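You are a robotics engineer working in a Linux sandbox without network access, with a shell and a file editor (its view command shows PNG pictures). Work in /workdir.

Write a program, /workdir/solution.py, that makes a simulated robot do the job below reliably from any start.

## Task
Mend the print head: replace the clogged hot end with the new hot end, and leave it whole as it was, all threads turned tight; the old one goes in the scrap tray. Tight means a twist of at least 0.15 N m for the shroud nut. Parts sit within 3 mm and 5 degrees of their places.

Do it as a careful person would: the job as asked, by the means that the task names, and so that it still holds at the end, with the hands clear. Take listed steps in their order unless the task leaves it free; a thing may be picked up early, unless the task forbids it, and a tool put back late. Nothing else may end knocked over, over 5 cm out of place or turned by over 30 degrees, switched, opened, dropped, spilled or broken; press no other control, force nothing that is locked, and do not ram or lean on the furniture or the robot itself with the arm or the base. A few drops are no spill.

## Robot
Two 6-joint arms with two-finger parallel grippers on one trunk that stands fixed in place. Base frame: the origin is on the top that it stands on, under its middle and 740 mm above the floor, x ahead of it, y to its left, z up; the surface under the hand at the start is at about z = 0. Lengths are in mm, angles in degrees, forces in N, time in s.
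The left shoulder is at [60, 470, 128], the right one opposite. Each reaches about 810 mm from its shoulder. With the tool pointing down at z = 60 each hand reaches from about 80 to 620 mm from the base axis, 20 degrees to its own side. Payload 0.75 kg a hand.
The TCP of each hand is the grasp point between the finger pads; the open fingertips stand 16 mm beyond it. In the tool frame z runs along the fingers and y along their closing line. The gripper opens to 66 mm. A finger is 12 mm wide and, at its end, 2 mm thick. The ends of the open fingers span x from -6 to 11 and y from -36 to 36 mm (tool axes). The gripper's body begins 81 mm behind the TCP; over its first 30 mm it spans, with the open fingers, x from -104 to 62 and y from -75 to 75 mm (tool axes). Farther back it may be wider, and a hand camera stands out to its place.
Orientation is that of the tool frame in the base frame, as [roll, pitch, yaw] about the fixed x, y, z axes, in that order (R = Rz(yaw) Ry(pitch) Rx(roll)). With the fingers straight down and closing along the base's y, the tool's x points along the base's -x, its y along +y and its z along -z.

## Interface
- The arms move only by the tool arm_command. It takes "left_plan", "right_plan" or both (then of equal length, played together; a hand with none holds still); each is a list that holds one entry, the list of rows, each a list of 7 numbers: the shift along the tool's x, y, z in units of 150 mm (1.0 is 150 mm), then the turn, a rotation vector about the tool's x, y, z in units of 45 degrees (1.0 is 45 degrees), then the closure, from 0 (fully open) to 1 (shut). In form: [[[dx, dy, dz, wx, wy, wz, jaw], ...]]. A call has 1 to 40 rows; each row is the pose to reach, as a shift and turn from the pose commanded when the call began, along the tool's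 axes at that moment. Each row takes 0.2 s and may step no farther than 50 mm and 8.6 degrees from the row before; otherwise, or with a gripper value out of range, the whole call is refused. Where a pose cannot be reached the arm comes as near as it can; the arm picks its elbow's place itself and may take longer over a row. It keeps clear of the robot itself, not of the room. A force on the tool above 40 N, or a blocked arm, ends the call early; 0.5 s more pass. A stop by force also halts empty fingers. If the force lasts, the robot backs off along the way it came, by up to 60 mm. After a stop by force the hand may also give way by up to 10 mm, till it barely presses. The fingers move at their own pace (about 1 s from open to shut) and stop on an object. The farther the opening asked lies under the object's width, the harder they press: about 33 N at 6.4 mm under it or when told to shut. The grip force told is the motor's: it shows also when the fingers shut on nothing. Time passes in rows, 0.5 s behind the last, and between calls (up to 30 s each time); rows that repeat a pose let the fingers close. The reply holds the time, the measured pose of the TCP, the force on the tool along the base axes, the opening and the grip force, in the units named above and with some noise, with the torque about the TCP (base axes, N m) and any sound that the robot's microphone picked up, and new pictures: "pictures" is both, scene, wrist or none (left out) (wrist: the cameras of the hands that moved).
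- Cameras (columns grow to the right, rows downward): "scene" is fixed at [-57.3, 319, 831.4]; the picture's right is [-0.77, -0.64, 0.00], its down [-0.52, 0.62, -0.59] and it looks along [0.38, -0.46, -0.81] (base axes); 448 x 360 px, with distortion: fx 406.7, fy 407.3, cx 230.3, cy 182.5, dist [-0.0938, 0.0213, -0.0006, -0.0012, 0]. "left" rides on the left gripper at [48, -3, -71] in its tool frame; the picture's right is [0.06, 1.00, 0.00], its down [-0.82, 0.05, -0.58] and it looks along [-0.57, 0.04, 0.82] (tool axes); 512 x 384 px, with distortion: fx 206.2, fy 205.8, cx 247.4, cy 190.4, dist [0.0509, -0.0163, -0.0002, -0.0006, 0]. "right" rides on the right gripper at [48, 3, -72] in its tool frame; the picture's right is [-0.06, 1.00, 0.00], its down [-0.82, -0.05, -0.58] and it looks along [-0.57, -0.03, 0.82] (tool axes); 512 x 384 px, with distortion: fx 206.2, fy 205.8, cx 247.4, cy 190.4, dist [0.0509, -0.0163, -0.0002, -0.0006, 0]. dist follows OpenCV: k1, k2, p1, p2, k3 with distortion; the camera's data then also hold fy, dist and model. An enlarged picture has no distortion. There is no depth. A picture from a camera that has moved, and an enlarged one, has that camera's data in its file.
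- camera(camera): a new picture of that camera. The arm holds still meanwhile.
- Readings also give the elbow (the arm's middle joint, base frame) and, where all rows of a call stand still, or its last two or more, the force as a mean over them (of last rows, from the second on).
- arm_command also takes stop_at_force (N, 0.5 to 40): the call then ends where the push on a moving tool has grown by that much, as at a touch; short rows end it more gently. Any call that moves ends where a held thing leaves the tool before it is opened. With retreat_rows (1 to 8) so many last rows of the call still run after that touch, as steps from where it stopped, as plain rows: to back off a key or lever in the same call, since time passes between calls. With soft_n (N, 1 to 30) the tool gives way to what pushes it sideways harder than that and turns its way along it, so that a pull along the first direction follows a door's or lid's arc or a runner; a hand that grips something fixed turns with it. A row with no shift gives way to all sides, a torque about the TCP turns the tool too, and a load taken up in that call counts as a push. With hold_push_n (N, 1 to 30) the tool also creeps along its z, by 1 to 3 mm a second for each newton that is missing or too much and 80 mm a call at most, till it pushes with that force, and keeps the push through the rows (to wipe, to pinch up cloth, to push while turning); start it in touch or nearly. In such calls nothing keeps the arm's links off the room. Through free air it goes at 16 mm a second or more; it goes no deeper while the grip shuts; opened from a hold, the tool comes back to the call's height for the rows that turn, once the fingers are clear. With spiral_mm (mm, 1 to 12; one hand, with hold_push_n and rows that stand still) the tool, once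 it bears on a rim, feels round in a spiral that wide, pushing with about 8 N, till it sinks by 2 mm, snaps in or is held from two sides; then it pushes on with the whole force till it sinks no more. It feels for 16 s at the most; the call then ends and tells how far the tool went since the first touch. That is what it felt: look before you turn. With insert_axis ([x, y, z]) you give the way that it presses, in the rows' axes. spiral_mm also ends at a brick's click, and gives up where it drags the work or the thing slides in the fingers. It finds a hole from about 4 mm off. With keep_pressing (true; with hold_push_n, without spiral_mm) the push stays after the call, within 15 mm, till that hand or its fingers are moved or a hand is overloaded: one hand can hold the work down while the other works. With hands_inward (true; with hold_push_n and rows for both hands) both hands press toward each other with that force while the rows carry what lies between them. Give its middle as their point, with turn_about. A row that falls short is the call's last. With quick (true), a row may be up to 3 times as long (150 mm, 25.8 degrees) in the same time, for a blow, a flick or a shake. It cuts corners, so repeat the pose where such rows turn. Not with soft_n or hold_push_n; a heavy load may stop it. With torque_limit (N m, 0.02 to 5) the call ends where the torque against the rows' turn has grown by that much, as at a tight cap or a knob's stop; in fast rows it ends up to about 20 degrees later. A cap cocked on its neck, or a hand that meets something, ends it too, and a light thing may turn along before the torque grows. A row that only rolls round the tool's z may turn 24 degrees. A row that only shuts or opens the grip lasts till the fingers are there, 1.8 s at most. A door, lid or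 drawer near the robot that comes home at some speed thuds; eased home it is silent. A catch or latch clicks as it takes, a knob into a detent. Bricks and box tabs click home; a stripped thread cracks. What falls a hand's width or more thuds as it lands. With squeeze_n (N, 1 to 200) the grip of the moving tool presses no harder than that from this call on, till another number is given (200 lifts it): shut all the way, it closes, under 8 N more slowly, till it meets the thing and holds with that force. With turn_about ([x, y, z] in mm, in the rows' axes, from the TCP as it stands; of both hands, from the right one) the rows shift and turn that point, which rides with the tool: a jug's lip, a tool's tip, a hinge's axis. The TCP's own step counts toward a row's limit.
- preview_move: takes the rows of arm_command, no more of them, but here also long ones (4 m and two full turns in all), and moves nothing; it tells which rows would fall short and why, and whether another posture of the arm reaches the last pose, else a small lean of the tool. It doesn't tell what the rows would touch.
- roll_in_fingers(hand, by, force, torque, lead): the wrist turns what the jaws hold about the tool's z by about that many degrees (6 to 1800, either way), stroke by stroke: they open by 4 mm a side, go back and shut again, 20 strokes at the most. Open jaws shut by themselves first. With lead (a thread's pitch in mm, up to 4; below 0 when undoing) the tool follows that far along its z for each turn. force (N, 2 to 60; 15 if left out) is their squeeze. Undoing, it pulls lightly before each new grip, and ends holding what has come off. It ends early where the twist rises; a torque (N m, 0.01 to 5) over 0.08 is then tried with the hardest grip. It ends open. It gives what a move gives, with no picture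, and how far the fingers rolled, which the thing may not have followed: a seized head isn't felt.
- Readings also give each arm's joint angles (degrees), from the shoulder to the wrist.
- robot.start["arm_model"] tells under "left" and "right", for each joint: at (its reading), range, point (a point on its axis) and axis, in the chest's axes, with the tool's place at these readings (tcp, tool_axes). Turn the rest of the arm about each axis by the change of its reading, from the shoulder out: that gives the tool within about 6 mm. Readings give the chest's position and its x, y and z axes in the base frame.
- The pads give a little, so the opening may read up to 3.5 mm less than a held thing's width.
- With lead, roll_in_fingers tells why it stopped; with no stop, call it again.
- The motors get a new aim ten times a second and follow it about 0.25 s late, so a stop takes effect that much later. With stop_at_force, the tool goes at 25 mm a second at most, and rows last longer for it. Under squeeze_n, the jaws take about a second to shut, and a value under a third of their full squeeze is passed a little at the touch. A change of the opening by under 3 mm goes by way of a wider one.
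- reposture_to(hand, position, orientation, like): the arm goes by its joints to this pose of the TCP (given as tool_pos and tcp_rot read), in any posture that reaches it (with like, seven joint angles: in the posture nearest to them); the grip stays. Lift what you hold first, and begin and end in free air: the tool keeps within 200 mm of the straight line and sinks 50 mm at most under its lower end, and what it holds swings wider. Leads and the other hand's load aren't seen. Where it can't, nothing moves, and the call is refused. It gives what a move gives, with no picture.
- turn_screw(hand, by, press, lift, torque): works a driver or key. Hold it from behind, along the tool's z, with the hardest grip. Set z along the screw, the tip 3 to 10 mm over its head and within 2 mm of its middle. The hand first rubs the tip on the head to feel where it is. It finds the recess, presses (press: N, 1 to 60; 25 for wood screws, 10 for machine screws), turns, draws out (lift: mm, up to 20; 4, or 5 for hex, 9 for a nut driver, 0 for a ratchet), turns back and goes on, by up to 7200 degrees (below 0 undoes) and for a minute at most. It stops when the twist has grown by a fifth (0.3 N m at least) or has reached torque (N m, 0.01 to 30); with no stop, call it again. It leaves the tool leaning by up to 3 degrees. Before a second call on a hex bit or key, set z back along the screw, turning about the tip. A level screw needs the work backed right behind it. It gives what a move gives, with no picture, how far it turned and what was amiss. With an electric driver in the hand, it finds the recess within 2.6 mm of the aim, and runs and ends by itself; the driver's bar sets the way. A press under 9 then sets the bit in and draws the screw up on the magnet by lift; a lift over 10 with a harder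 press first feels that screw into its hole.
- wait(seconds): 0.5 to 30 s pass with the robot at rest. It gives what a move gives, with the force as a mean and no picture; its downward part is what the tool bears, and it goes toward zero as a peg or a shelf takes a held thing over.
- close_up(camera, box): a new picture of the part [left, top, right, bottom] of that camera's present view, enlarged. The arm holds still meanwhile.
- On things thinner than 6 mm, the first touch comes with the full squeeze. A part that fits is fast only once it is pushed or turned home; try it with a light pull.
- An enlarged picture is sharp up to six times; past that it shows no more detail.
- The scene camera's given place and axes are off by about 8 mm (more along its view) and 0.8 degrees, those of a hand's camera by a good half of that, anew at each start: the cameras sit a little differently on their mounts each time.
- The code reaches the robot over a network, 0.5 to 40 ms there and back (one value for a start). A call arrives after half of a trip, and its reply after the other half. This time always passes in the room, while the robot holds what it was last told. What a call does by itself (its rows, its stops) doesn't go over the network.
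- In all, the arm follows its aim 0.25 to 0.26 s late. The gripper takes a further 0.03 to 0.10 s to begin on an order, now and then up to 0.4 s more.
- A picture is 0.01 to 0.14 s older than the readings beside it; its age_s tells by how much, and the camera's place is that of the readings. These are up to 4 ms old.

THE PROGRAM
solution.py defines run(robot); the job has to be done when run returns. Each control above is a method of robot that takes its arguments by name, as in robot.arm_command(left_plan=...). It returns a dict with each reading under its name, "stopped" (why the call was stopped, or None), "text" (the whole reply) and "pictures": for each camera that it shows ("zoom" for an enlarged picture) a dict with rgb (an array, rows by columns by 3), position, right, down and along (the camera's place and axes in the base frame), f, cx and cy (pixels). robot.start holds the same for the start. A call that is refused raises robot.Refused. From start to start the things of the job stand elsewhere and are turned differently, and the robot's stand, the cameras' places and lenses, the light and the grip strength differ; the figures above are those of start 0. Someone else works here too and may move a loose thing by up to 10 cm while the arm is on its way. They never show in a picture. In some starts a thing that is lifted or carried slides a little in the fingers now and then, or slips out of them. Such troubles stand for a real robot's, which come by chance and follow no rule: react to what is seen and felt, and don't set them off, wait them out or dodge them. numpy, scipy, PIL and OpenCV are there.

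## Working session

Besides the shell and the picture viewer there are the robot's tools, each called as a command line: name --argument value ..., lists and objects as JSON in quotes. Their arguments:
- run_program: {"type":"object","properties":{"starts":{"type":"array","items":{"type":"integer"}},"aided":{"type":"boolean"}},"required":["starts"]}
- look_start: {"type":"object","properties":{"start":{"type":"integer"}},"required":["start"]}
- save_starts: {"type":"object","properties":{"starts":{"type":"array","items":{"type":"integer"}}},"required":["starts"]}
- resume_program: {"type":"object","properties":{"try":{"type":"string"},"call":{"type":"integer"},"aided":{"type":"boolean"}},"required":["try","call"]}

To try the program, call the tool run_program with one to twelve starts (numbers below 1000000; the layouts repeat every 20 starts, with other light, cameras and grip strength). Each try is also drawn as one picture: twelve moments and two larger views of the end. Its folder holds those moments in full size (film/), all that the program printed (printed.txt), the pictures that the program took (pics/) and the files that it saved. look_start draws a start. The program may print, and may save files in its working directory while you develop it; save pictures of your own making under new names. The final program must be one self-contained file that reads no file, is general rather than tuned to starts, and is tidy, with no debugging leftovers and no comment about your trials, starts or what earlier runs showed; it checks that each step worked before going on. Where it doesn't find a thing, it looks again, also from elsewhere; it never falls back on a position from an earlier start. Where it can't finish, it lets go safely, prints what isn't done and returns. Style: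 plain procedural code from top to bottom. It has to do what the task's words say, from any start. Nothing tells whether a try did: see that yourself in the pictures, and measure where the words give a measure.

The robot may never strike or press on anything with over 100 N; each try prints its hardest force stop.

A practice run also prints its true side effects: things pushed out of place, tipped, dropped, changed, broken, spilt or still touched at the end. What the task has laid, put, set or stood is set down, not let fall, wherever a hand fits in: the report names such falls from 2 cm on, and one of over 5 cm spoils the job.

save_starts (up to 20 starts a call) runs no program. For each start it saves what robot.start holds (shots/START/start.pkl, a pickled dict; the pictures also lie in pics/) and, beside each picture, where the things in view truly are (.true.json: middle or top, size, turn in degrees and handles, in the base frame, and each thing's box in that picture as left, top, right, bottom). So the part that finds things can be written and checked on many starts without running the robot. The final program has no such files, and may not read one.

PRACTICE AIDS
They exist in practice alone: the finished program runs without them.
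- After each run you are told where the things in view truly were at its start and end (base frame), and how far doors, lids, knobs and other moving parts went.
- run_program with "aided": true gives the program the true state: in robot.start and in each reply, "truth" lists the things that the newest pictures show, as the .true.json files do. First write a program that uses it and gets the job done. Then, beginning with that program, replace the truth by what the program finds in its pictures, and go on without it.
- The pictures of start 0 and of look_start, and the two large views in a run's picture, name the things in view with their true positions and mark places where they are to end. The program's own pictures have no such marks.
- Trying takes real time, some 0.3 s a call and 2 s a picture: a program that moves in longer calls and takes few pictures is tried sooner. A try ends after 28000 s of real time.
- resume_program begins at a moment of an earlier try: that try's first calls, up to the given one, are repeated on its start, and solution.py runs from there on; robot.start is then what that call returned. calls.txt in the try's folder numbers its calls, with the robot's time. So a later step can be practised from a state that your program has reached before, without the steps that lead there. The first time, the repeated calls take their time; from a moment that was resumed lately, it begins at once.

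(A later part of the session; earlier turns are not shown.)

```bash
cd /workdir; cat src/c_fit.py src/d_arm.py
```

```text
# ---------------------------------------------------------------- fitting shapes to pictures

NEAR, FAR = (16, 8, 5, 3), (44, 24, 10, 5, 3)  # how many pixels off an edge is looked for, round by round


def make_view(picture, camera_pose=None):
    given = np.eye(4)
    given[:3, :3] = Rotation.from_matrix(np.c_[picture["right"], picture["down"], picture["along"]]).as_matrix()
    given[:3, 3] = picture["position"]
    return dict(rgb=picture["rgb"].astype(np.float32), f=picture["f"], centre=np.array([picture["cx"], picture["cy"]]),
                given=given, T=given if camera_pose is None else camera_pose, fingers=[])


def project(view, points):
    local = apply(inv(view["T"]), points)
    return view["f"] * local[..., :2] / np.maximum(local[..., 2:], 1.0) + view["centre"]


def rays_of(view, pixels):
    flat = (np.asarray(pixels, float) - view["centre"]) / view["f"]
    return np.concatenate([flat, np.ones_like(flat[..., :1])], -1) @ view["T"][:3, :3].T


def on_level(view, pixels, z):
    """Where the pixels' rays meet the level plane at height z."""
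    rays, eye = rays_of(view, pixels), view["T"][:3, 3]
    return eye + rays * (z - eye[2]) / np.minimum(rays[..., 2:], -1e-3)


def in_picture(view, pixels, border=0):
    return (pixels >= border).all(-1) & (pixels <= np.array(view["rgb"].shape[1::-1]) - 1 - border).all(-1)


def paints_of(view):
    """The nearest paint for each pixel."""
    logs = np.log(cv2.GaussianBlur(view["rgb"], (0, 0), 0.7) + 15.0)
    colours = np.stack([logs[..., 0] - logs[..., 1], logs[..., 2] - logs[..., 1], logs.mean(-1)], -1)
    return norm((colours[:, :, None] - PAINTS) * [1, 1, 0.3]).argmin(2)


def visible_edges(view, group, others, creases):
    """Edge points of the group that the view should show: place, picture normal, colour step, weight."""
    eye = view["T"][:3, 3]
    samples = np.vstack([shape["samples"] @ T[:3, :3].T + np.outer([1, 0, 0, 0], T[:3, 3]) for shape, T in group])
    paints = np.concatenate([shape["paints"] for shape, _ in group])
    weights = np.concatenate([shape["weights"] for shape, _ in group])
    facing = np.einsum("nij,nj->ni", samples[:, 2:], unit(eye - samples[:, 0]))
    outline = (facing > 0).sum(1) == 1
    crease = creases & (facing.min(1) > 0.08) & ((samples[:, 2] * samples[:, 3]).sum(1) < 0.7)
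    pixels = project(view, samples[:, 0])
    keep = (outline | crease) & in_picture(view, pixels, 4)
    scene = group + others + moved(view["T"], view["fingers"])
    keep[keep] = cast(eye, samples[keep, 0] - eye, scene, 0.1)[0] > 0.997
    samples, paints, weights, outline, pixels = (a[keep] for a in (samples, paints, weights, outline, pixels))
    points = samples[:, 0]
    normals = unit(project(view, points + 0.1 * samples[:, 1]) - pixels) @ np.array([[0.0, 1], [-1, 0]])
    outward = project(view, points + 0.1 * (samples[:, 2] + samples[:, 3])) - pixels
    normals *= np.where((normals * outward).sum(1) < 0, -1, 1)[:, None]
    beside = np.vstack([pixels + 1.5 * normals, pixels - 1.5 * normals])
    depth, found = cast(eye, rays_of(view, beside), scene)
    clear = depth.reshape(2, -1).min(0) > apply(inv(view["T"]), points)[:, 2] - 6
    steps = np.where(outline[:, None], PAINTS[found[:len(points)]] - PAINTS[paints], 0.0)
    return points[clear], normals[clear], steps[clear], weights[clear]


def edge_responses(view, pixels, normals, steps, reach):
    """How much the picture looks like each expected edge, pixel by pixel along its normal."""
    along = np.arange(-reach - 6, reach + 7)[None, :, None] * normals[:, None]
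    profile = 0
    for side in (-2, -1, 0, 1, 2):
        grid = (pixels[:, None] + along + side * normals[:, None, ::-1] * [1, -1]).astype(np.float32)
        profile = profile + cv2.remap(view["rgb"], grid, None, cv2.INTER_LINEAR, borderMode=cv2.BORDER_REPLICATE) / 5
    slope = gaussian_filter1d(profile, 1.0, axis=1, order=1) / (gaussian_filter1d(profile, 5.0, axis=1) + 15)
    slope = np.stack([slope[..., 0] - slope[..., 1], slope[..., 2] - slope[..., 1], slope.mean(-1)], -1)[:, 6:-6]
    scaled = steps / COLOUR_SPREAD
    known = norm(scaled) > 2
    signed = np.einsum("nkc,nc->nk", slope / COLOUR_SPREAD, scaled) / np.maximum(norm(scaled), 1)[:, None] ** 2
    return np.where(known[:, None], np.maximum(signed, 0) * 4, np.abs(slope[..., 2]) * 6), known


def edge_candidates(response):
    """Offsets and strengths of the peaks in each row of responses."""
    left, middle, right = response[:, :-2], response[:, 1:-1], response[:, 2:]
    peak = (middle > left) & (middle >= right) & (middle > 0.15)
    fine = 0.5 * (right - left) / np.maximum(2 * middle - left - right, 1e-6)
    offsets = np.arange(middle.shape[1]) - middle.shape[1] // 2 + np.where(peak, fine, 0)
    return offsets, np.where(peak, np.tanh(1.5 * middle), 0)


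def edge_jacobian(view, points, normals, frame):
    """Pixels along each normal for a shift (mm) and turn (degrees) along the frame's own axes."""
    local = apply(inv(view["T"]), points)
    pull = np.c_[normals, -(normals * local[:, :2]).sum(1) / local[:, 2]] * view["f"] / local[:, 2:]
    pull = pull @ view["T"][:3, :3].T @ frame[:3, :3]
    return np.c_[pull, np.radians(np.cross(apply(inv(frame), points), pull))]


def match_edges(view, group, others, frame, reach, creases=True):
    points, normals, steps, weights = visible_edges(view, group, others, creases)
    if len(points) < 8:
        return None
    response, known = edge_responses(view, project(view, points), normals, steps, reach)
    offsets, strengths = edge_candidates(response)
    return dict(J=edge_jacobian(view, points, normals, frame), offsets=offsets, strengths=strengths,
                weights=weights * np.where(known, 1.0, 0.5), points=points, normals=normals, known=known)


def nearest_peaks(match, slid, width):
    gaps = match["offsets"] - slid[:, None]
    merit = match["strengths"] * np.exp(-0.5 * (gaps / width) ** 2)
    best = (np.arange(len(gaps)), merit.argmax(1))
    return gaps[best], merit[best]


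def best_slide(match, reach):
    """The plain shift in the picture that brings most edges onto peaks."""
    strengths = gaussian_filter1d(match["strengths"], 2.0, axis=1, mode="constant") * match["weights"][:, None]
    slides = np.mgrid[-reach:reach + 1:2, -reach:reach + 1:2].reshape(2, -1).T
    slides = slides[norm(slides) <= reach]
    columns = np.rint(slides @ match["normals"].T).astype(int) + reach
    votes = strengths[np.arange(len(strengths)), columns].sum(1)
    return slides[np.argmax(votes * (1 - 0.15 * (norm(slides) / reach) ** 2))]


def fit(view, group, others, frame, slack, reaches, creases=True):
    """Moves a rigid group of shapes till its edges lie on those in the picture.

    slack holds the expected errors along and about the frame's axes.
    Returns the move (in base axes) and the share of edges found.
    """
    total, prior = np.eye(4), np.diag(1.0 / np.array(slack, float) ** 2)
    for reach in reaches:
        here = total @ frame
        match = match_edges(view, moved(total, group), others, here, reach + 1, creases)
        if match is None:
            return np.eye(4), 0.0
        so_far = inv(frame) @ here
        so_far, step, J = np.r_[so_far[:3, 3], turn_of(so_far)], np.zeros(6), match["J"]
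        if reach > 16:
            wanted = match["normals"] @ best_slide(match, reach)
            step = np.linalg.solve(J.T @ J / len(J) / 4 + prior, J.T @ wanted / len(J) / 4)
        for width in np.geomspace(0.6, 0.3, 8) * min(reach, 14):
            gaps, merit = nearest_peaks(match, J @ step, width)
            weights = merit * match["weights"] / max(width, 1.5) ** 2
            normal = J.T @ (J * weights[:, None]) + prior
            step += np.linalg.solve(normal, J.T @ (weights * gaps) - prior @ (so_far + step))
        total = here @ pose(step[:3], step[3:]) @ inv(frame)
    return total, np.average(np.minimum(1, 2 * nearest_peaks(match, J @ step, 1.2)[1]), weights=match["weights"])


def patches(view, others, key, level, size):
    """The middles of a paint's patches that no known shape explains, taken to lie at this level; best size first."""
    mask = cv2.morphologyEx((paints_of(view) == key).astype(np.uint8), cv2.MORPH_CLOSE, np.ones((3, 3)))
    for shape, T in others + moved(view["T"], view["fingers"]):
        for solid in shape["solids"]:
            if solid["paint"] == key:
                fill_hull(mask, project(view, apply(T, solid["corners"])), 0, 4)
    _, _, stats, middles = cv2.connectedComponentsWithStats(mask)
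    found = []
    for count, middle in zip(stats[1:, cv2.CC_STAT_AREA], middles[1:]):
        place, across, down = on_level(view, middle + [(0, 0), (1, 0), (0, 1)], level)
        ratio = count * norm(np.cross(across - place, down - place)) / size
        if count >= 8 and 0.15 < ratio < 6:
            found.append((abs(np.log(ratio)), place))
    return [place for _, place in sorted(found, key=lambda entry: entry[0])]


def fill_hull(picture, pixels, value, margin):
    outline = cv2.convexHull(np.clip(pixels, -9999, 9999).round().astype(np.int32))
    cv2.fillConvexPoly(picture, outline, float(value))
    cv2.polylines(picture, [outline], True, float(value), max(1, 2 * margin))


def likely_poses(view, group, others, keys, guesses, rest=None):
    """Ranks guesses by how well their key paints cover those seen; returns (overlap, pose), best first.

    With rest, which moves a pose along the line of sight till it lies on something, they slide onto the paint first.
    """
    eye, spread = view["T"][:3, 3], project(view, np.vstack([apply(T, corners_of(group)) for T in guesses]))
    low, high = spread.min(0), spread.max(0)
    pixels = np.stack(np.meshgrid(*np.linspace(1.15 * low - 0.15 * high, 1.15 * high - 0.15 * low, 52).T), -1)
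    pixels = pixels[in_picture(view, pixels)].round().astype(int)
    rays, paints = rays_of(view, pixels), paints_of(view)[pixels[:, 1], pixels[:, 0]]
    front, known = cast(eye, rays, others + moved(view["T"], view["fingers"]))
    there = (paints == keys[0]) & (paints != known)
    ranked = []
    for T in guesses:
        for slides_left in range(2 if rest else 0, -1, -1):
            depth, drawn = cast(eye, rays, moved(T, group))
            here, second = ((depth < front) & (drawn == key) for key in (keys[0], keys[-1]))
            if slides_left and here.any() and there.any():
                T = rest(pose((rays[there].mean(0) - rays[here].mean(0)) * depth[here].mean()) @ T)
        overlap = (here & (paints == keys[0])).sum() / max(1, (here | there).sum())
        ranked.append((overlap * min(1, ((paints[second] == keys[-1]).sum() + 2) / (0.4 * second.sum() + 2)), T))
    return sorted(ranked, key=lambda entry: -entry[0])


# ---------------------------------------------------------------- moving an arm

JOINTS = [0, 1, 3, 4, 5, 6]
FULL_OPENING = 66.0
POINTING_DOWN = np.diag([-1.0, 1, -1, 1])


class Setback(Exception):
    """A step did not work; the message says what was seen or felt."""


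def make_arm(robot, name):
    start, model = robot.start, robot.start["arm_model"][name]
    chest, tool = np.eye(4), np.eye(4)
    chest[:3, :3], chest[:3, 3] = np.transpose(start["chest axes"]), start["chest position"]
    tool[:3, :3], tool[:3, 3] = Rotation.from_matrix(np.transpose(model["tool_axes"])).as_matrix(), model["tcp"]
    arm = dict(robot=robot, name=name, zero=np.array(model["at"])[JOINTS], tool=chest @ tool,
               limits=np.array(model["range"])[JOINTS], points=apply(chest, np.array(model["point"])[JOINTS]),
               axes=unit(np.array(model["axis"])[JOINTS]) @ chest[:3, :3].T,
               bias=np.zeros(6),                                 # true joint angles minus those read
               sag=np.array([0, -0.35, 0, 0, 0, 0]),             # aim minus angle, midway through the friction
               drag=np.array([0.14, 0.8, 0.5, 0.22, 0.22, 0.2]),  # how far a moving joint trails that
               gap=start[name + "_opening"])
    take_readings(arm, start)
    arm["aim"] = arm["q"].copy()
    arm["mount"] = inv(forward(arm, arm["q"])[0]) @ make_view(start["pictures"][name])["given"]
    return arm


def forward(arm, q):
    """The tool's pose at these joint angles, and its shift and turn per degree of each."""
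    T, axes, points = np.eye(4), [], []
    for axis, point, angle in zip(arm["axes"], arm["points"], q - arm["zero"]):
        axes.append(T[:3, :3] @ axis)
        points.append(apply(T, point))
        link = pose(turn=axis * angle)
        link[:3, 3] = point - link[:3, :3] @ point
        T = T @ link
    T = T @ arm["tool"]
    return T, np.vstack([np.radians(np.cross(axes, T[:3, 3] - points)).T, np.transpose(axes)])


def solve(arm, target, q):
    for _ in range(40):
        T, J = forward(arm, q)
        error = np.r_[target[:3, 3] - T[:3, 3], turn_of(target @ inv(T))]
        if norm(error) < 0.005:
            break
        step = np.linalg.solve(J.T @ J + 1e-3 * np.eye(6), J.T @ error)
        q = q + step / max(1, np.abs(step[:5]).max() / 15)
        q[:5] = np.clip(q[:5], *arm["limits"][:5].T)
    return q


def take_readings(arm, reply):
    name = arm["name"]
    T = pose(reply[name + "_tool_pos"])
    T[:3, :3] = Rotation.from_euler("xyz", reply[name + "_tcp_rot"], degrees=True).as_matrix()
    arm["q"] = solve(arm, T, np.array(reply[name + "_joint angles"])[JOINTS])
    arm["opening"] = reply[name + "_opening"]
    arm["twist"] = reply[name + "_torque"][2]


def hand(arm):
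    """Where the tool truly is, as far as known."""
    return forward(arm, arm["q"] + arm["bias"])[0]


def stretch(arm, T):
    """The distance from shoulder to wrist for this tool pose, as a share of the arm's length."""
    shoulder, elbow, wrist = arm["points"][[1, 2, 4]]
    return norm(apply(T @ inv(arm["tool"]), wrist) - shoulder) / (norm(elbow - shoulder) + norm(wrist - elbow))


def within_reach(arm, T):
    """The pose, leant outward as far as the arm's length makes necessary."""
    axis = unit(np.cross(T[:3, 3] - arm["points"][1], [0, 0, 1]))
    for angle in np.arange(0, 60, 0.5):
        leant = turned(T, T[:3, 3], axis * angle)
        if stretch(arm, leant) < 0.99:
            break
    return leant


def command(arm, rows, aim, **options):
    """Plays rows that end at this joint aim; a stop leaves the aim where the arm is. Returns why it stopped."""
    reply = arm["robot"].arm_command(**{arm["name"] + "_plan": [np.array(rows).tolist()]}, **options)
    take_readings(arm, reply)
    arm["aim"] = arm["q"].copy() if reply["stopped"] else aim
    return reply["stopped"]


def send(arm, aims):
    """Plays a list of joint aims, in as many rows and calls as that takes."""
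    steps = []
    for before, aim in zip([arm["aim"]] + aims, aims):
        change = inv(forward(arm, before)[0]) @ forward(arm, aim)[0]
        size = max(norm(change[:3, 3]) / 49, norm(turn_of(change)) / 8.5)
        steps += list(np.linspace(before, aim, 2 if size < 1 else int(2 * size) + 2)[1:])
    while steps:
        begin, rows = inv(forward(arm, arm["aim"])[0]), []
        for aim in steps[:40]:
            change = begin @ forward(arm, aim)[0]
            if norm(turn_of(change)) > 170:
                break
            rows.append(np.r_[change[:3, 3] / 150, turn_of(change) / 45, 1 - arm["gap"] / FULL_OPENING])
        stopped = command(arm, rows, steps[len(rows) - 1])
        if stopped:
            raise Setback(stopped)
        steps = steps[len(rows):]


def follow(arm, path, free=True):
    """Runs through joint angles, aiming ahead by the friction, and relaxes at the end. Free moves teach the friction."""
    steps = np.diff(np.vstack([arm["q"], path]), axis=0)
    ways = np.sign(steps) * (np.abs(steps).sum(0) > 0.04)
    aims = list(path + arm["sag"] + arm["drag"] * ways)
    send(arm, [arm["q"] + arm["sag"] + 0.8 * arm["drag"] * ways[0]] + aims + [aims[-1], path[-1] + arm["sag"]])
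    if free:
        sure = (np.abs(steps[-3:].sum(0)) > 0.15) & (ways[-3:] == ways[-1]).all(0)
        short = np.clip(path[-1] - arm["q"], -0.6, 0.6) * sure
        arm["sag"] = arm["sag"] + 0.3 * short
        arm["drag"] = np.clip(arm["drag"] + 0.08 * short * ways[-1], 0.05, 1.6)


def line_to(arm, begin, target, pace):
    """Joint angles along a straight line from the angles begin to a true pose, pace mm apart."""
    here = forward(arm, begin + arm["bias"])[0]
    end = solve(arm, within_reach(arm, target), begin + arm["bias"])
    end[5] = np.clip(wrap(end[5]), *(arm["limits"][5] + [3, -3]))
    change = end - arm["bias"] - begin
    turn = max(norm(turn_of(inv(here) @ target)), abs(change[5] - change[0]))
    count = int(max(norm(target[:3, 3] - here[:3, 3]) / pace, turn / 6.5)) + 1
    path = []
    for share in np.arange(1, count + 1) / count:
        q = begin + arm["bias"] + change * share
        T = forward(arm, q)[0]
        T[:3, 3] = here[:3, 3] + (target[:3, 3] - here[:3, 3]) * share
        path.append(solve(arm, within_reach(arm, T), q) - arm["bias"])
    return path


def move(arm, *targets, pace=22.0, free=True):
    path = [arm["q"]]
    for target in targets:
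        path += line_to(arm, path[-1], target, pace)
    follow(arm, np.array(path[1:]), free)


def wiggle(arm, target):
    """Moves slowly while the wrist swings the fingertips round a small circle."""
    path = np.array(line_to(arm, arm["q"], target, norm(target[:3, 3] - hand(arm)[:3, 3]) / 8.5))
    path[:-1, 3:5] += ring(0.28, count=len(path) - 1)
    follow(arm, path, free=False)


def settle(arm, target, point=(0, 0, 16), within=0.45):
    """Brings a point of the tool onto its place; the wrist makes the last, small corrections."""
    for _ in range(6):
        T, J = forward(arm, arm["q"] + arm["bias"])
        miss, turn = apply(target, point) - apply(T, point), turn_of(target @ inv(T))
        if norm(miss[:2]) > 2 or abs(miss[2]) > 1.2 or norm(turn[:2]) > 1.0 or abs(turn[2]) > 3:
            move(arm, target, pace=6)
        elif norm(miss[:2]) > within or abs(turn[2]) > 1.5 * within:
            J[:3] += np.radians(np.cross(J[3:].T, T[:3, :3] @ point)).T
            step = np.linalg.solve(J[np.ix_([0, 1, 5], [3, 4, 5])], np.r_[miss[:2], turn[2]])
            follow(arm, (arm["q"] + np.r_[0, 0, 0, step])[None])
        else:
            return


def set_gap(arm, gap):
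    arm["gap"] = min(gap, FULL_OPENING)
    send(arm, [arm["aim"]])


def roll(arm, angle, rate=24, **options):
    """Lets the fingers reach their opening, then turns the tool about its axis, anticlockwise as seen from above."""
    angles = np.linspace(0, angle, int(abs(angle) / rate) + 2)
    rows = [[0, 0, 0, 0, 0, -angle / 45, 1 - arm["gap"] / FULL_OPENING] for angle in angles]
    return command(arm, rows, arm["aim"] + [0, 0, 0, 0, 0, angle * roll_sense(arm)], **options)


def roll_sense(arm):
    """1 if the last joint counts anticlockwise with the tool pointing down, else -1."""
    return -np.sign(arm["axes"][5] @ arm["tool"][:3, 2])
```

```bash
cd /workdir; cat src/e_see.py src/f_way.py
```

```text
# ---------------------------------------------------------------- knowing where things are
# A thing is "on" the table, the head, the tray or a hand, and "at" is its pose there.
# One that has fallen over or onto something is "astray"; while its place is unknown, it is on None.

TABLE_CORNER, TABLE_SIZE = np.array([-100, -480]), np.array([720, 960])
TIPPED = [pose(turn=(x, y, 0)) for tilt, count in ((20, 6), (42, 8), (66, 8), (90, 8), (135, 8), (180, 1))
          for x, y in ring(tilt, count=count)]


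def place_of(job, thing):
    if thing["on"] in job["arms"]:
        return hand(job["arms"][thing["on"]]) @ thing["at"]
    if thing["on"] in job["things"]:
        return job["things"][thing["on"]]["at"] @ thing["at"]
    return thing["at"]


def things_on(job, holder):
    return [thing for thing in job["things"].values() if thing["on"] == holder]


def pieces(job, thing):
    """The shapes of a thing and of all that sits on it, in its frame."""
    return [(thing["shape"], np.eye(4))] + [(part["shape"], part["at"]) for part in things_on(job, thing["name"])]


def others_than(job, thing):
    return [other for other in job["things"].values() if other is not thing and other["on"] not in (None, thing["name"])]


def surroundings(job, thing, view):
    """The other known shapes that the view may show."""
    group = []
    for other in others_than(job, thing):
        pixels = project(view, apply(place_of(job, other), other["shape"]["corners"]))
        if in_picture(view, np.clip(0, pixels.min(0), pixels.max(0))):
            group.append((other["shape"], place_of(job, other)))
    return group


def relief(job, thing, margin):
    """A map, one pixel to the mm, of how high the other things stand within a margin of each place on the table."""
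    heights = np.zeros(TABLE_SIZE[::-1], np.float32)
    solids = [apply(place_of(job, other), solid["corners"]) for other in others_than(job, thing)
              if other["on"] not in job["arms"] for solid in other["shape"]["solids"]]
    for corners in sorted(solids + job["felt"], key=lambda corners: corners[:, 2].max()):
        fill_hull(heights, corners[:, :2] - TABLE_CORNER, corners[:, 2].max(), margin)
    return heights


def height_over(heights, points):
    cells = np.clip(points[..., :2] - TABLE_CORNER, 0, TABLE_SIZE - 1).round().astype(int)
    return points[..., 2] - heights[cells[..., 1], cells[..., 0]]


def look(job, camera, points=None, margin=0.0):
    """An undistorted view, enlarged to hold the points and a margin (mm) round them."""
    lens, arm = make_view(job["robot"].start["pictures"][camera]), job["arms"].get(camera)
    lens["T"] = hand(arm) @ arm["mount"] if arm else job["scene shift"] @ lens["T"]
    size = np.array(lens["rgb"].shape[1::-1], float)
    low, high = np.zeros(2), size
    if points is not None:
        pixels = project(lens, np.vstack([points + (x, y, 0) for x, y in ring(margin, count=8)]))
        low, high = np.clip(pixels.min(0), 0, size), np.clip(pixels.max(0), 0, size)
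    half = size / 2 * np.clip(((high - low) / size).max(), 1 / 6, 1)
    middle = np.clip((low + high) / 2, half, size - half)
    reply = job["robot"].close_up(camera=camera, box=np.r_[middle - half, middle + half].round().tolist())
    view = make_view(reply["pictures"]["zoom"], lens["T"])
    if arm:
        view["fingers"] = [(fingers(arm["opening"]), inv(arm["mount"]))]
    return view


def calibrate_camera(job, arm):
    """Finds how the camera sits on the hand from the outline of the open fingers against the table."""
    view = look(job, arm["name"], apply(hand(arm), [(0, -40, 5), (0, 40, 5)]), 12)
    light = view["rgb"].max(2)
    view.update(T=arm["mount"], fingers=[], rgb=np.dstack([np.maximum(light, 0.3 * np.percentile(light, 80))] * 3))
    shape = fingers(arm["opening"])
    for guess in [np.eye(4)] + [pose((x, y, 0)) for x, y in ring(6, count=4)]:
        shift, share = fit(view, [(shape, guess)], [], arm["mount"], [4, 4, 4, 0.3, 0.3, 0.4], FAR, creases=False)
        if share > 0.9:
            arm["mount"] = inv(shift @ guess) @ arm["mount"]
            return True
    return False


def measure(job, view, thing, guess, slack):
    """The thing's pose near a guess and the share of its edges found; None unless edges and paints both agree."""
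    group, others, middle = pieces(job, thing), surroundings(job, thing, view), pose(thing["middle"])
    best, best_share = guess, 0.0
    for miss, reaches in [(None, NEAR), (None, FAR)] + [(miss, None) for miss in thing["near_misses"]]:
        close = best_share > 0.45
        start = guess if miss is None else (best if close else guess) @ miss
        shift, share = fit(view, moved(start, group), others, start @ middle, slack, reaches or (NEAR if close else FAR))
        if share > best_share:
            best, best_share = shift @ start, share
        if best_share > 0.78:
            break
    keys = None if thing["name"] == "head" and thing["on"] else thing["keys"]
    if best_share < 0.6 or keys and likely_poses(view, group, others, keys, [best])[0][0] < 0.55:
        return None, 0.0
    return best, best_share


def alike(thing, first, second):
    changes = [inv(first) @ second @ flip for flip in [np.eye(4)] + thing["flips"]]
    return any(tilt_of(T) < 15 and abs(wrap(yaw_of(T), thing["period"])) < 23 for T in changes)


def search(job, camera, thing):
    """Looks through all that a camera shows of the table for the thing, however it lies; returns its pose or None."""
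    wide, group, heights = look(job, camera), pieces(job, thing), relief(job, thing, 0)
    points = np.vstack([thing["shape"]["samples"][::4, 0], (0, 0, 0)])

    def rest(T):
        placed = apply(T, points)
        ray = wide["T"][:3, 3] - placed.mean(0)
        shifts = np.outer(np.arange(72, -1, -3) - placed[:, 2].min(), ray / ray[2])
        sunk = (height_over(heights, placed + shifts[1:, None]) < -2).mean(1) > 0.03
        return pose(shifts[np.argmax(np.r_[sunk, True])]) @ T

    def guesses(place, tips, period):
        yaws = yaw_of(thing["at"]) + wrap(np.arange(0, period, 15), period)
        return [rest(pose(place, (0, 0, yaw)) @ tip @ inv(pose(thing["middle"]))) for tip in tips for yaw in yaws]

    def measured(view, poses, count, slack):
        ranked = likely_poses(view, group, surroundings(job, thing, view), thing["keys"], poses, rest)
        unlike = []
        for overlap, T in ranked:
            if overlap > 0.3 and len(unlike) < count and not any(alike(thing, T, other) for other in unlike):
                unlike.append(T)
        return max([measure(job, view, thing, T, slack) for T in unlike] + [(None, 0.0)], key=lambda entry: entry[1])

    places = patches(wide, surroundings(job, thing, wide), thing["keys"][0], thing["middle"][2], thing["area"])
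    for place in [place for place in places if not ((place[:2] - TABLE_CORNER) // TABLE_SIZE).any()][:3]:
        upright = guesses(place, [np.eye(4)], thing["period"])
        view = look(job, camera, np.vstack([corners_of(moved(T, group)) for T in upright]), 15)
        seen, share = measured(view, upright, 3, [8, 8, 8, 3, 3, 8])
        if thing["handled"] and share < 0.88:
            fallen, fallen_share = measured(view, upright + guesses(place, TIPPED, 360), 10, [12] * 6)
            seen = fallen if fallen_share > share + 0.05 else seen
        if seen is not None:
            return min([seen] + [seen @ flip for flip in thing["flips"]], key=tilt_of)
    return None


def levelled(T, pivot, angle=None):
    """The pose, tipped about a point till it is upright, or by an angle toward that."""
    return turned(T, pivot, unit(np.cross(T[:3, 2], (0, 0, 1))) * (tilt_of(T) if angle is None else angle))


def seated(part, at):
    """Whether this pose on the head is the part's home; a nut may stand anywhere on its thread."""
    error = inv(part["home"]) @ at
    if part["threaded"]:
        return norm(error[:2, 3]) < 2.2 and error[2, 3] < THREAD_LENGTH + 2.5 and tilt_of(error) < 6
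    return norm(error[:2, 3]) < 2.2 and error[2, 3] < 1.8 and tilt_of(error) < 3.2 and abs(yaw_of(error)) < 4


def note_place(job, thing, seen):
    """Files a thing that lies at this pose as on the head, in the tray, on the table or astray."""
    head, tray = job["things"]["head"], job["things"]["tray"]
    in_tray = (np.abs(apply(inv(tray["at"]) @ seen, thing["shape"]["corners"])) < (56, 76, 34)).all()
    if thing["handled"] and in_tray:
        thing.update(on="tray", at=inv(tray["at"]) @ seen)
    elif "home" in thing and seated(thing, inv(head["at"]) @ seen):
        thing.update(on="head", at=inv(head["at"]) @ seen)
    elif not thing["handled"] or tilt_of(seen) < 6 and abs(seen[2, 3]) < 7:
        thing.update(on="table", at=levelled(seen, apply(seen, thing["middle"])))
    else:
        thing.update(on="astray", at=seen)


def sight_at(job, arm, thing, slack):
    """The pose in which a hand's camera sees a thing near where it should be, or None."""
    expected = place_of(job, thing)
    view = look(job, arm["name"], corners_of(moved(expected, pieces(job, thing))), 12)
    return measure(job, view, thing, expected, slack)[0]


def sight(job, arm, thing):
    """Measures where a thing lies with a hand's camera; what it can't find there becomes unknown."""
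    slack = {"head": [1, 1, 2, 1, 1, 8], "table": [3, 3, 3, 1, 1, 4]}.get(thing["on"], [4] * 6)
    seen = sight_at(job, arm, thing, slack) if thing["on"] else None
    if seen is None:
        thing.update(at=place_of(job, thing), on=None)
        seen = search(job, arm["name"], thing)
    if seen is not None:
        note_place(job, thing, seen)
    return seen is not None


def sight_head(job, arm):
    """Tells from a look at the print head how the hand truly stands."""
    head = job["things"]["head"]
    seen = sight_at(job, arm, head, [3, 3, 3, 1, 1, 2])
    if seen is None:
        raise Setback("the %s camera can't make out the print head" % arm["name"])
    arm["bias"] = solve(arm, head["at"] @ inv(seen) @ hand(arm), arm["q"] + arm["bias"]) - arm["q"]


def sight_in_hand(job, arm, part):
    """Measures how a part sits in the fingers, also after it has slid or swung between the pads."""
    expected, T = place_of(job, part), hand(arm)
    seen = sight_at(job, arm, part, [2, 2, 2, 2, 2, 4])
    if seen is None:
        view = look(job, arm["name"], apply(expected, part["shape"]["corners"]), 20)
        swung = [turned(expected, apply(T, (3, 0, 11)), T[:3, 1] * angle) for angle in range(-72, 73, 12)]
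        seen = max([measure(job, view, part, guess, [6] * 6) for guess in swung], key=lambda entry: entry[1])[0]
    if seen is not None:
        part["at"] = inv(T) @ seen
    return seen is not None


# ---------------------------------------------------------------- finding room

EASY_STRETCH = 0.94
TRUNK_ROOM = 175.0
HAND_OUTLINE = [(x, y * s, z) for x, y in ((-104, 25), (-30, 75), (30, 75), (62, 22)) for s in SIDES for z in (-81, -111)]


def facing_down(x, y, z, yaw=0.0):
    return pose((x, y, z), (0, 0, yaw)) @ POINTING_DOWN


def drawn_back(T, distance):
    return T @ pose((0, 0, -distance))


def side_of(arm):
    return np.sign(arm["points"][0, 1])


def resting_pose(arm):
    return facing_down(210, 370 * side_of(arm), 200)


def far_edge(job):
    """How far ahead the hands may turn freely; the leaflet stands behind the print head."""
    head = job["things"]["head"]
    return max(TRUNK_ROOM, head["at"][0, 3] + 10) if head["on"] else np.inf


def hand_points(opening):
    shape = fingers(opening)
    corners = shape["corners"].reshape(-1, 2, 4, 3)
    between = np.linspace(corners[:, 0], corners[:, 1], 5).reshape(-1, 3)
    return np.vstack([shape["samples"][::8, 0], between, HAND_OUTLINE])


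def strain(arm, T):
    """The arm's stretch while it handles a thing at this pose."""
    return stretch(arm, facing_down(*(T[:3, 3] + (0, 0, 40))))


def nearest_arm(job, *poses):
    return min(job["arms"].values(), key=lambda arm: max(strain(arm, T) for T in poses))


def awkwardness(job, arm, T):
    """Grows where a tool pose nears the arm's limits, the trunk or the leaflet."""
    outline, q = apply(T, HAND_OUTLINE), solve(arm, within_reach(arm, T), arm["q"])
    limits = norm(forward(arm, q)[0][:3, 3] - T[:3, 3]) + max(0, abs(wrap(q[5])) - 162)
    return (20 * limits + 0.02 * abs(wrap(q[5]) - arm["q"][5]) + max(0, abs(q[3]) - 45) + 2 * max(0, 25 - q[4])
            + max(0, outline[:, 0].max() - far_edge(job) - 100) + 2 * max(0, 70 - norm(outline[:, :2]).min()))


def grip_of(part, way):
    """The tool's pose in the part's frame."""
    return facing_down(0, 0, part["tips"] + 16, way) @ pose((-part["ahead"], 0, 0))


def grips_well(part):
    """Whether the fingers hold the part near enough to one of its proper grips to put it in."""
    grip = inv(part["at"])
    ways = [yaw_of(grip @ POINTING_DOWN)] if part["threaded"] else part["ways"]
    errors = [inv(grip_of(part, way)) @ grip for way in ways]
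    return any(norm(turn_of(error)) < 12 and (np.abs(apply(error, (0, 0, 16)) - (0, 0, 15)) < (4, 3, 3.5)).all()
               for error in errors)


def righted(part, grip, points):
    """The part's most upright pose on the table that keeps the hand's points above it."""
    T = POINTING_DOWN @ inv(grip)
    for angle in np.linspace(min(tilt_of(T), 58), 0, 20):
        tipped = levelled(T, (0, 0, 0), angle)
        tipped = pose(-np.r_[tipped[:2, 3], apply(tipped, part["shape"]["corners"])[:, 2].min()]) @ tipped
        if (apply(tipped @ grip, points)[:, 2] > np.where(points[:, 2] > -20, -4, 2)).all():
            break
    return tipped


def best_grip(job, arm, part, later):
    """The handiest grip that leaves the fingers room; a part astray may be taken from any side."""
    here, points, heights = place_of(job, part), hand_points(part["gap"]), relief(job, part, 2)
    grips = [grip_of(part, way) for way in part["ways"]]
    costs = [10.0 * (k > 0 and not part["threaded"]) for k in range(len(grips))]
    if part["on"] == "astray":
        middle = pose(part["middle"])
        others = [roll @ middle @ pose(turn=(0, 0, way)) @ pose(turn=(0, lean, 0)) @ facing_down(3, 0, 16 - depth)
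                  for roll in [np.eye(4)] + part["rolls"] for way in part["ways"] for lean in range(0, 360, 10)
                  for depth in (4, 0)]
        grips += [grip for grip in others if tilt_of(here @ grip) > 125]
        costs += [30 + tilt_of(righted(part, grip, points)) + 0.2 * (180 - tilt_of(grip))
                  + 3 * apply(inv(grip), part["middle"])[2] for grip in grips[len(costs):]]
    if part["on"] != "head":
        sunk = [-height_over(heights, apply(here @ grip, points)).min() for grip in grips]
        costs += 25 * np.maximum(0, np.add(sunk, 1)) + [0.3 * (180 - tilt_of(here @ grip)) for grip in grips]
    return grips[min(np.argsort(costs)[:24],
                     key=lambda k: costs[k] + sum(awkwardness(job, arm, T @ grips[k]) for T in [here, *later]))]


def free_spot(job, arm, part, takers):
    """A pose on the bare table for the held part, near the head and within the takers' reach."""
    grip, head, points = inv(part["at"]), job["things"]["head"]["at"], hand_points(part["gap"])
    lying = righted(part, grip, points)
    points = np.vstack([part["shape"]["samples"][::8, 0], apply(grip, points)])
    places = [pose((x, y, 0)) for x in np.arange(100, far_edge(job), 15) for y in np.arange(-300, 301, 15)]
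    strains = np.array([max(strain(taker, T) for taker in takers) for T in places])
    costs = [norm(T[:3, 3] - apply(head, (-28, 0, 0))) + 4 * max(0, TRUNK_ROOM - norm(T[:2, 3])) for T in places]
    costs += 500 * np.maximum(strains, 0.7) + 3000 * (np.maximum(strains, 0.9) + (strains > EASY_STRETCH - 0.01))
    yaws = np.arange(-135, 181, 45)
    turns = [pose(turn=(0, 0, yaw_of(place_of(job, part) @ inv(lying)) + yaw)) @ lying for yaw in yaws]
    spots = np.array([T @ turn for T in places for turn in turns])
    costs = np.add.outer(costs, 0.25 * np.abs(yaws)).ravel()
    points = np.array([apply(T, points) for T in spots])
    points[..., 2] = np.maximum(points[..., 2] - 5, 0)
    for margin, cost in ((6, 3000), (13, 300), (21, 60), (30, 40)):
        costs += cost * (height_over(relief(job, part, margin), points).min(1) < 0)
    return spots[min(np.argsort(costs)[:120], key=lambda k: costs[k] + awkwardness(job, arm, spots[k] @ grip))]


def go_over(job, arm, target):
    """Goes up, across and down to a tool pose, clear of all that stands on the table."""
    start = hand(arm)
    stops = [start.copy(), start.copy(), target.copy(), target.copy()]
    if abs(wrap(solve(arm, within_reach(arm, target), arm["q"])[5]) - arm["q"][5]) > 30:
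        for T in stops[1:3]:
            T[0, 3] = np.clip(T[0, 3], TRUNK_ROOM, far_edge(job))
    lean = 180 - min(tilt_of(start), tilt_of(target))
    route = np.vstack([np.linspace(a[:3, 3], b[:3, 3], 30) for a, b in zip(stops, stops[1:])]) * (1, 1, 0)
    top = max(10, -height_over(relief(job, arm, int(70 + 2 * lean)), route).min())
    loads = [apply(part["at"], part["shape"]["corners"]) for part in things_on(job, arm["name"])]
    hanging = max(T[2, 3] - apply(T, np.vstack(loads + [(0, 0, 16)]))[:, 2].min() for T in stops)
    for T in stops:
        T[2, 3] = max(T[2, 3], top + hanging + 16 + lean / 3)
    move(arm, *stops, target, pace=22 if loads else 34)


def travel(job, arm, target):
    """Sends the other hand out of the way first."""
    for other in job["arms"].values():
        if other is not arm and norm(hand(other)[:2, 3] - resting_pose(other)[:2, 3]) > 60:
            go_over(job, other, resting_pose(other))
    go_over(job, arm, target)


def find(job, thing):
    """Looks for a thing from near its last place, then with the scene camera, then from all round."""
    def look_from(arm, lookouts):
        for x, y, z, yaw in lookouts:
            arm["gap"] = arm["gap"] if things_on(job, arm["name"]) else FULL_OPENING
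            travel(job, arm, facing_down(np.clip(x, TRUNK_ROOM, far_edge(job)), y, z, yaw * side_of(arm)))
            thing.update(at=place_of(job, thing), on=None)
            if sight(job, arm, thing):
                return True
        return False

    def look_closely():
        place = place_of(job, thing)
        arm, (x, y, z) = nearest_arm(job, place), place[:3, 3]
        yaws = (0, -90, -180)[::-1 if x < TRUNK_ROOM - 40 else 1]
        if thing["name"] == "tray":
            return look_from(arm, [(x, y + aside, 240, yaw) for yaw in yaws[::2] for aside in (110, -110)])
        return look_from(arm, [(x, y, 170, yaw) for yaw in yaws])

    if thing["at"][:3, 3].any() and look_closely():
        return
    arm = nearest_arm(job, thing["at"])
    travel(job, arm, resting_pose(arm))
    seen = search(job, "scene", thing)
    if seen is not None:
        thing["at"] = thing["from afar"] = seen
        if look_closely():
            return
    for arm in job["arms"].values():
        lookouts = [(x, 130 * side_of(arm), 290, yaw) for x, yaw in ((200, 0), (250, 80), (250, -90), (300, -180))]
        if look_from(arm, lookouts) and look_closely():
            return
    raise Setback("the %s is nowhere to be seen" % thing["name"])
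```

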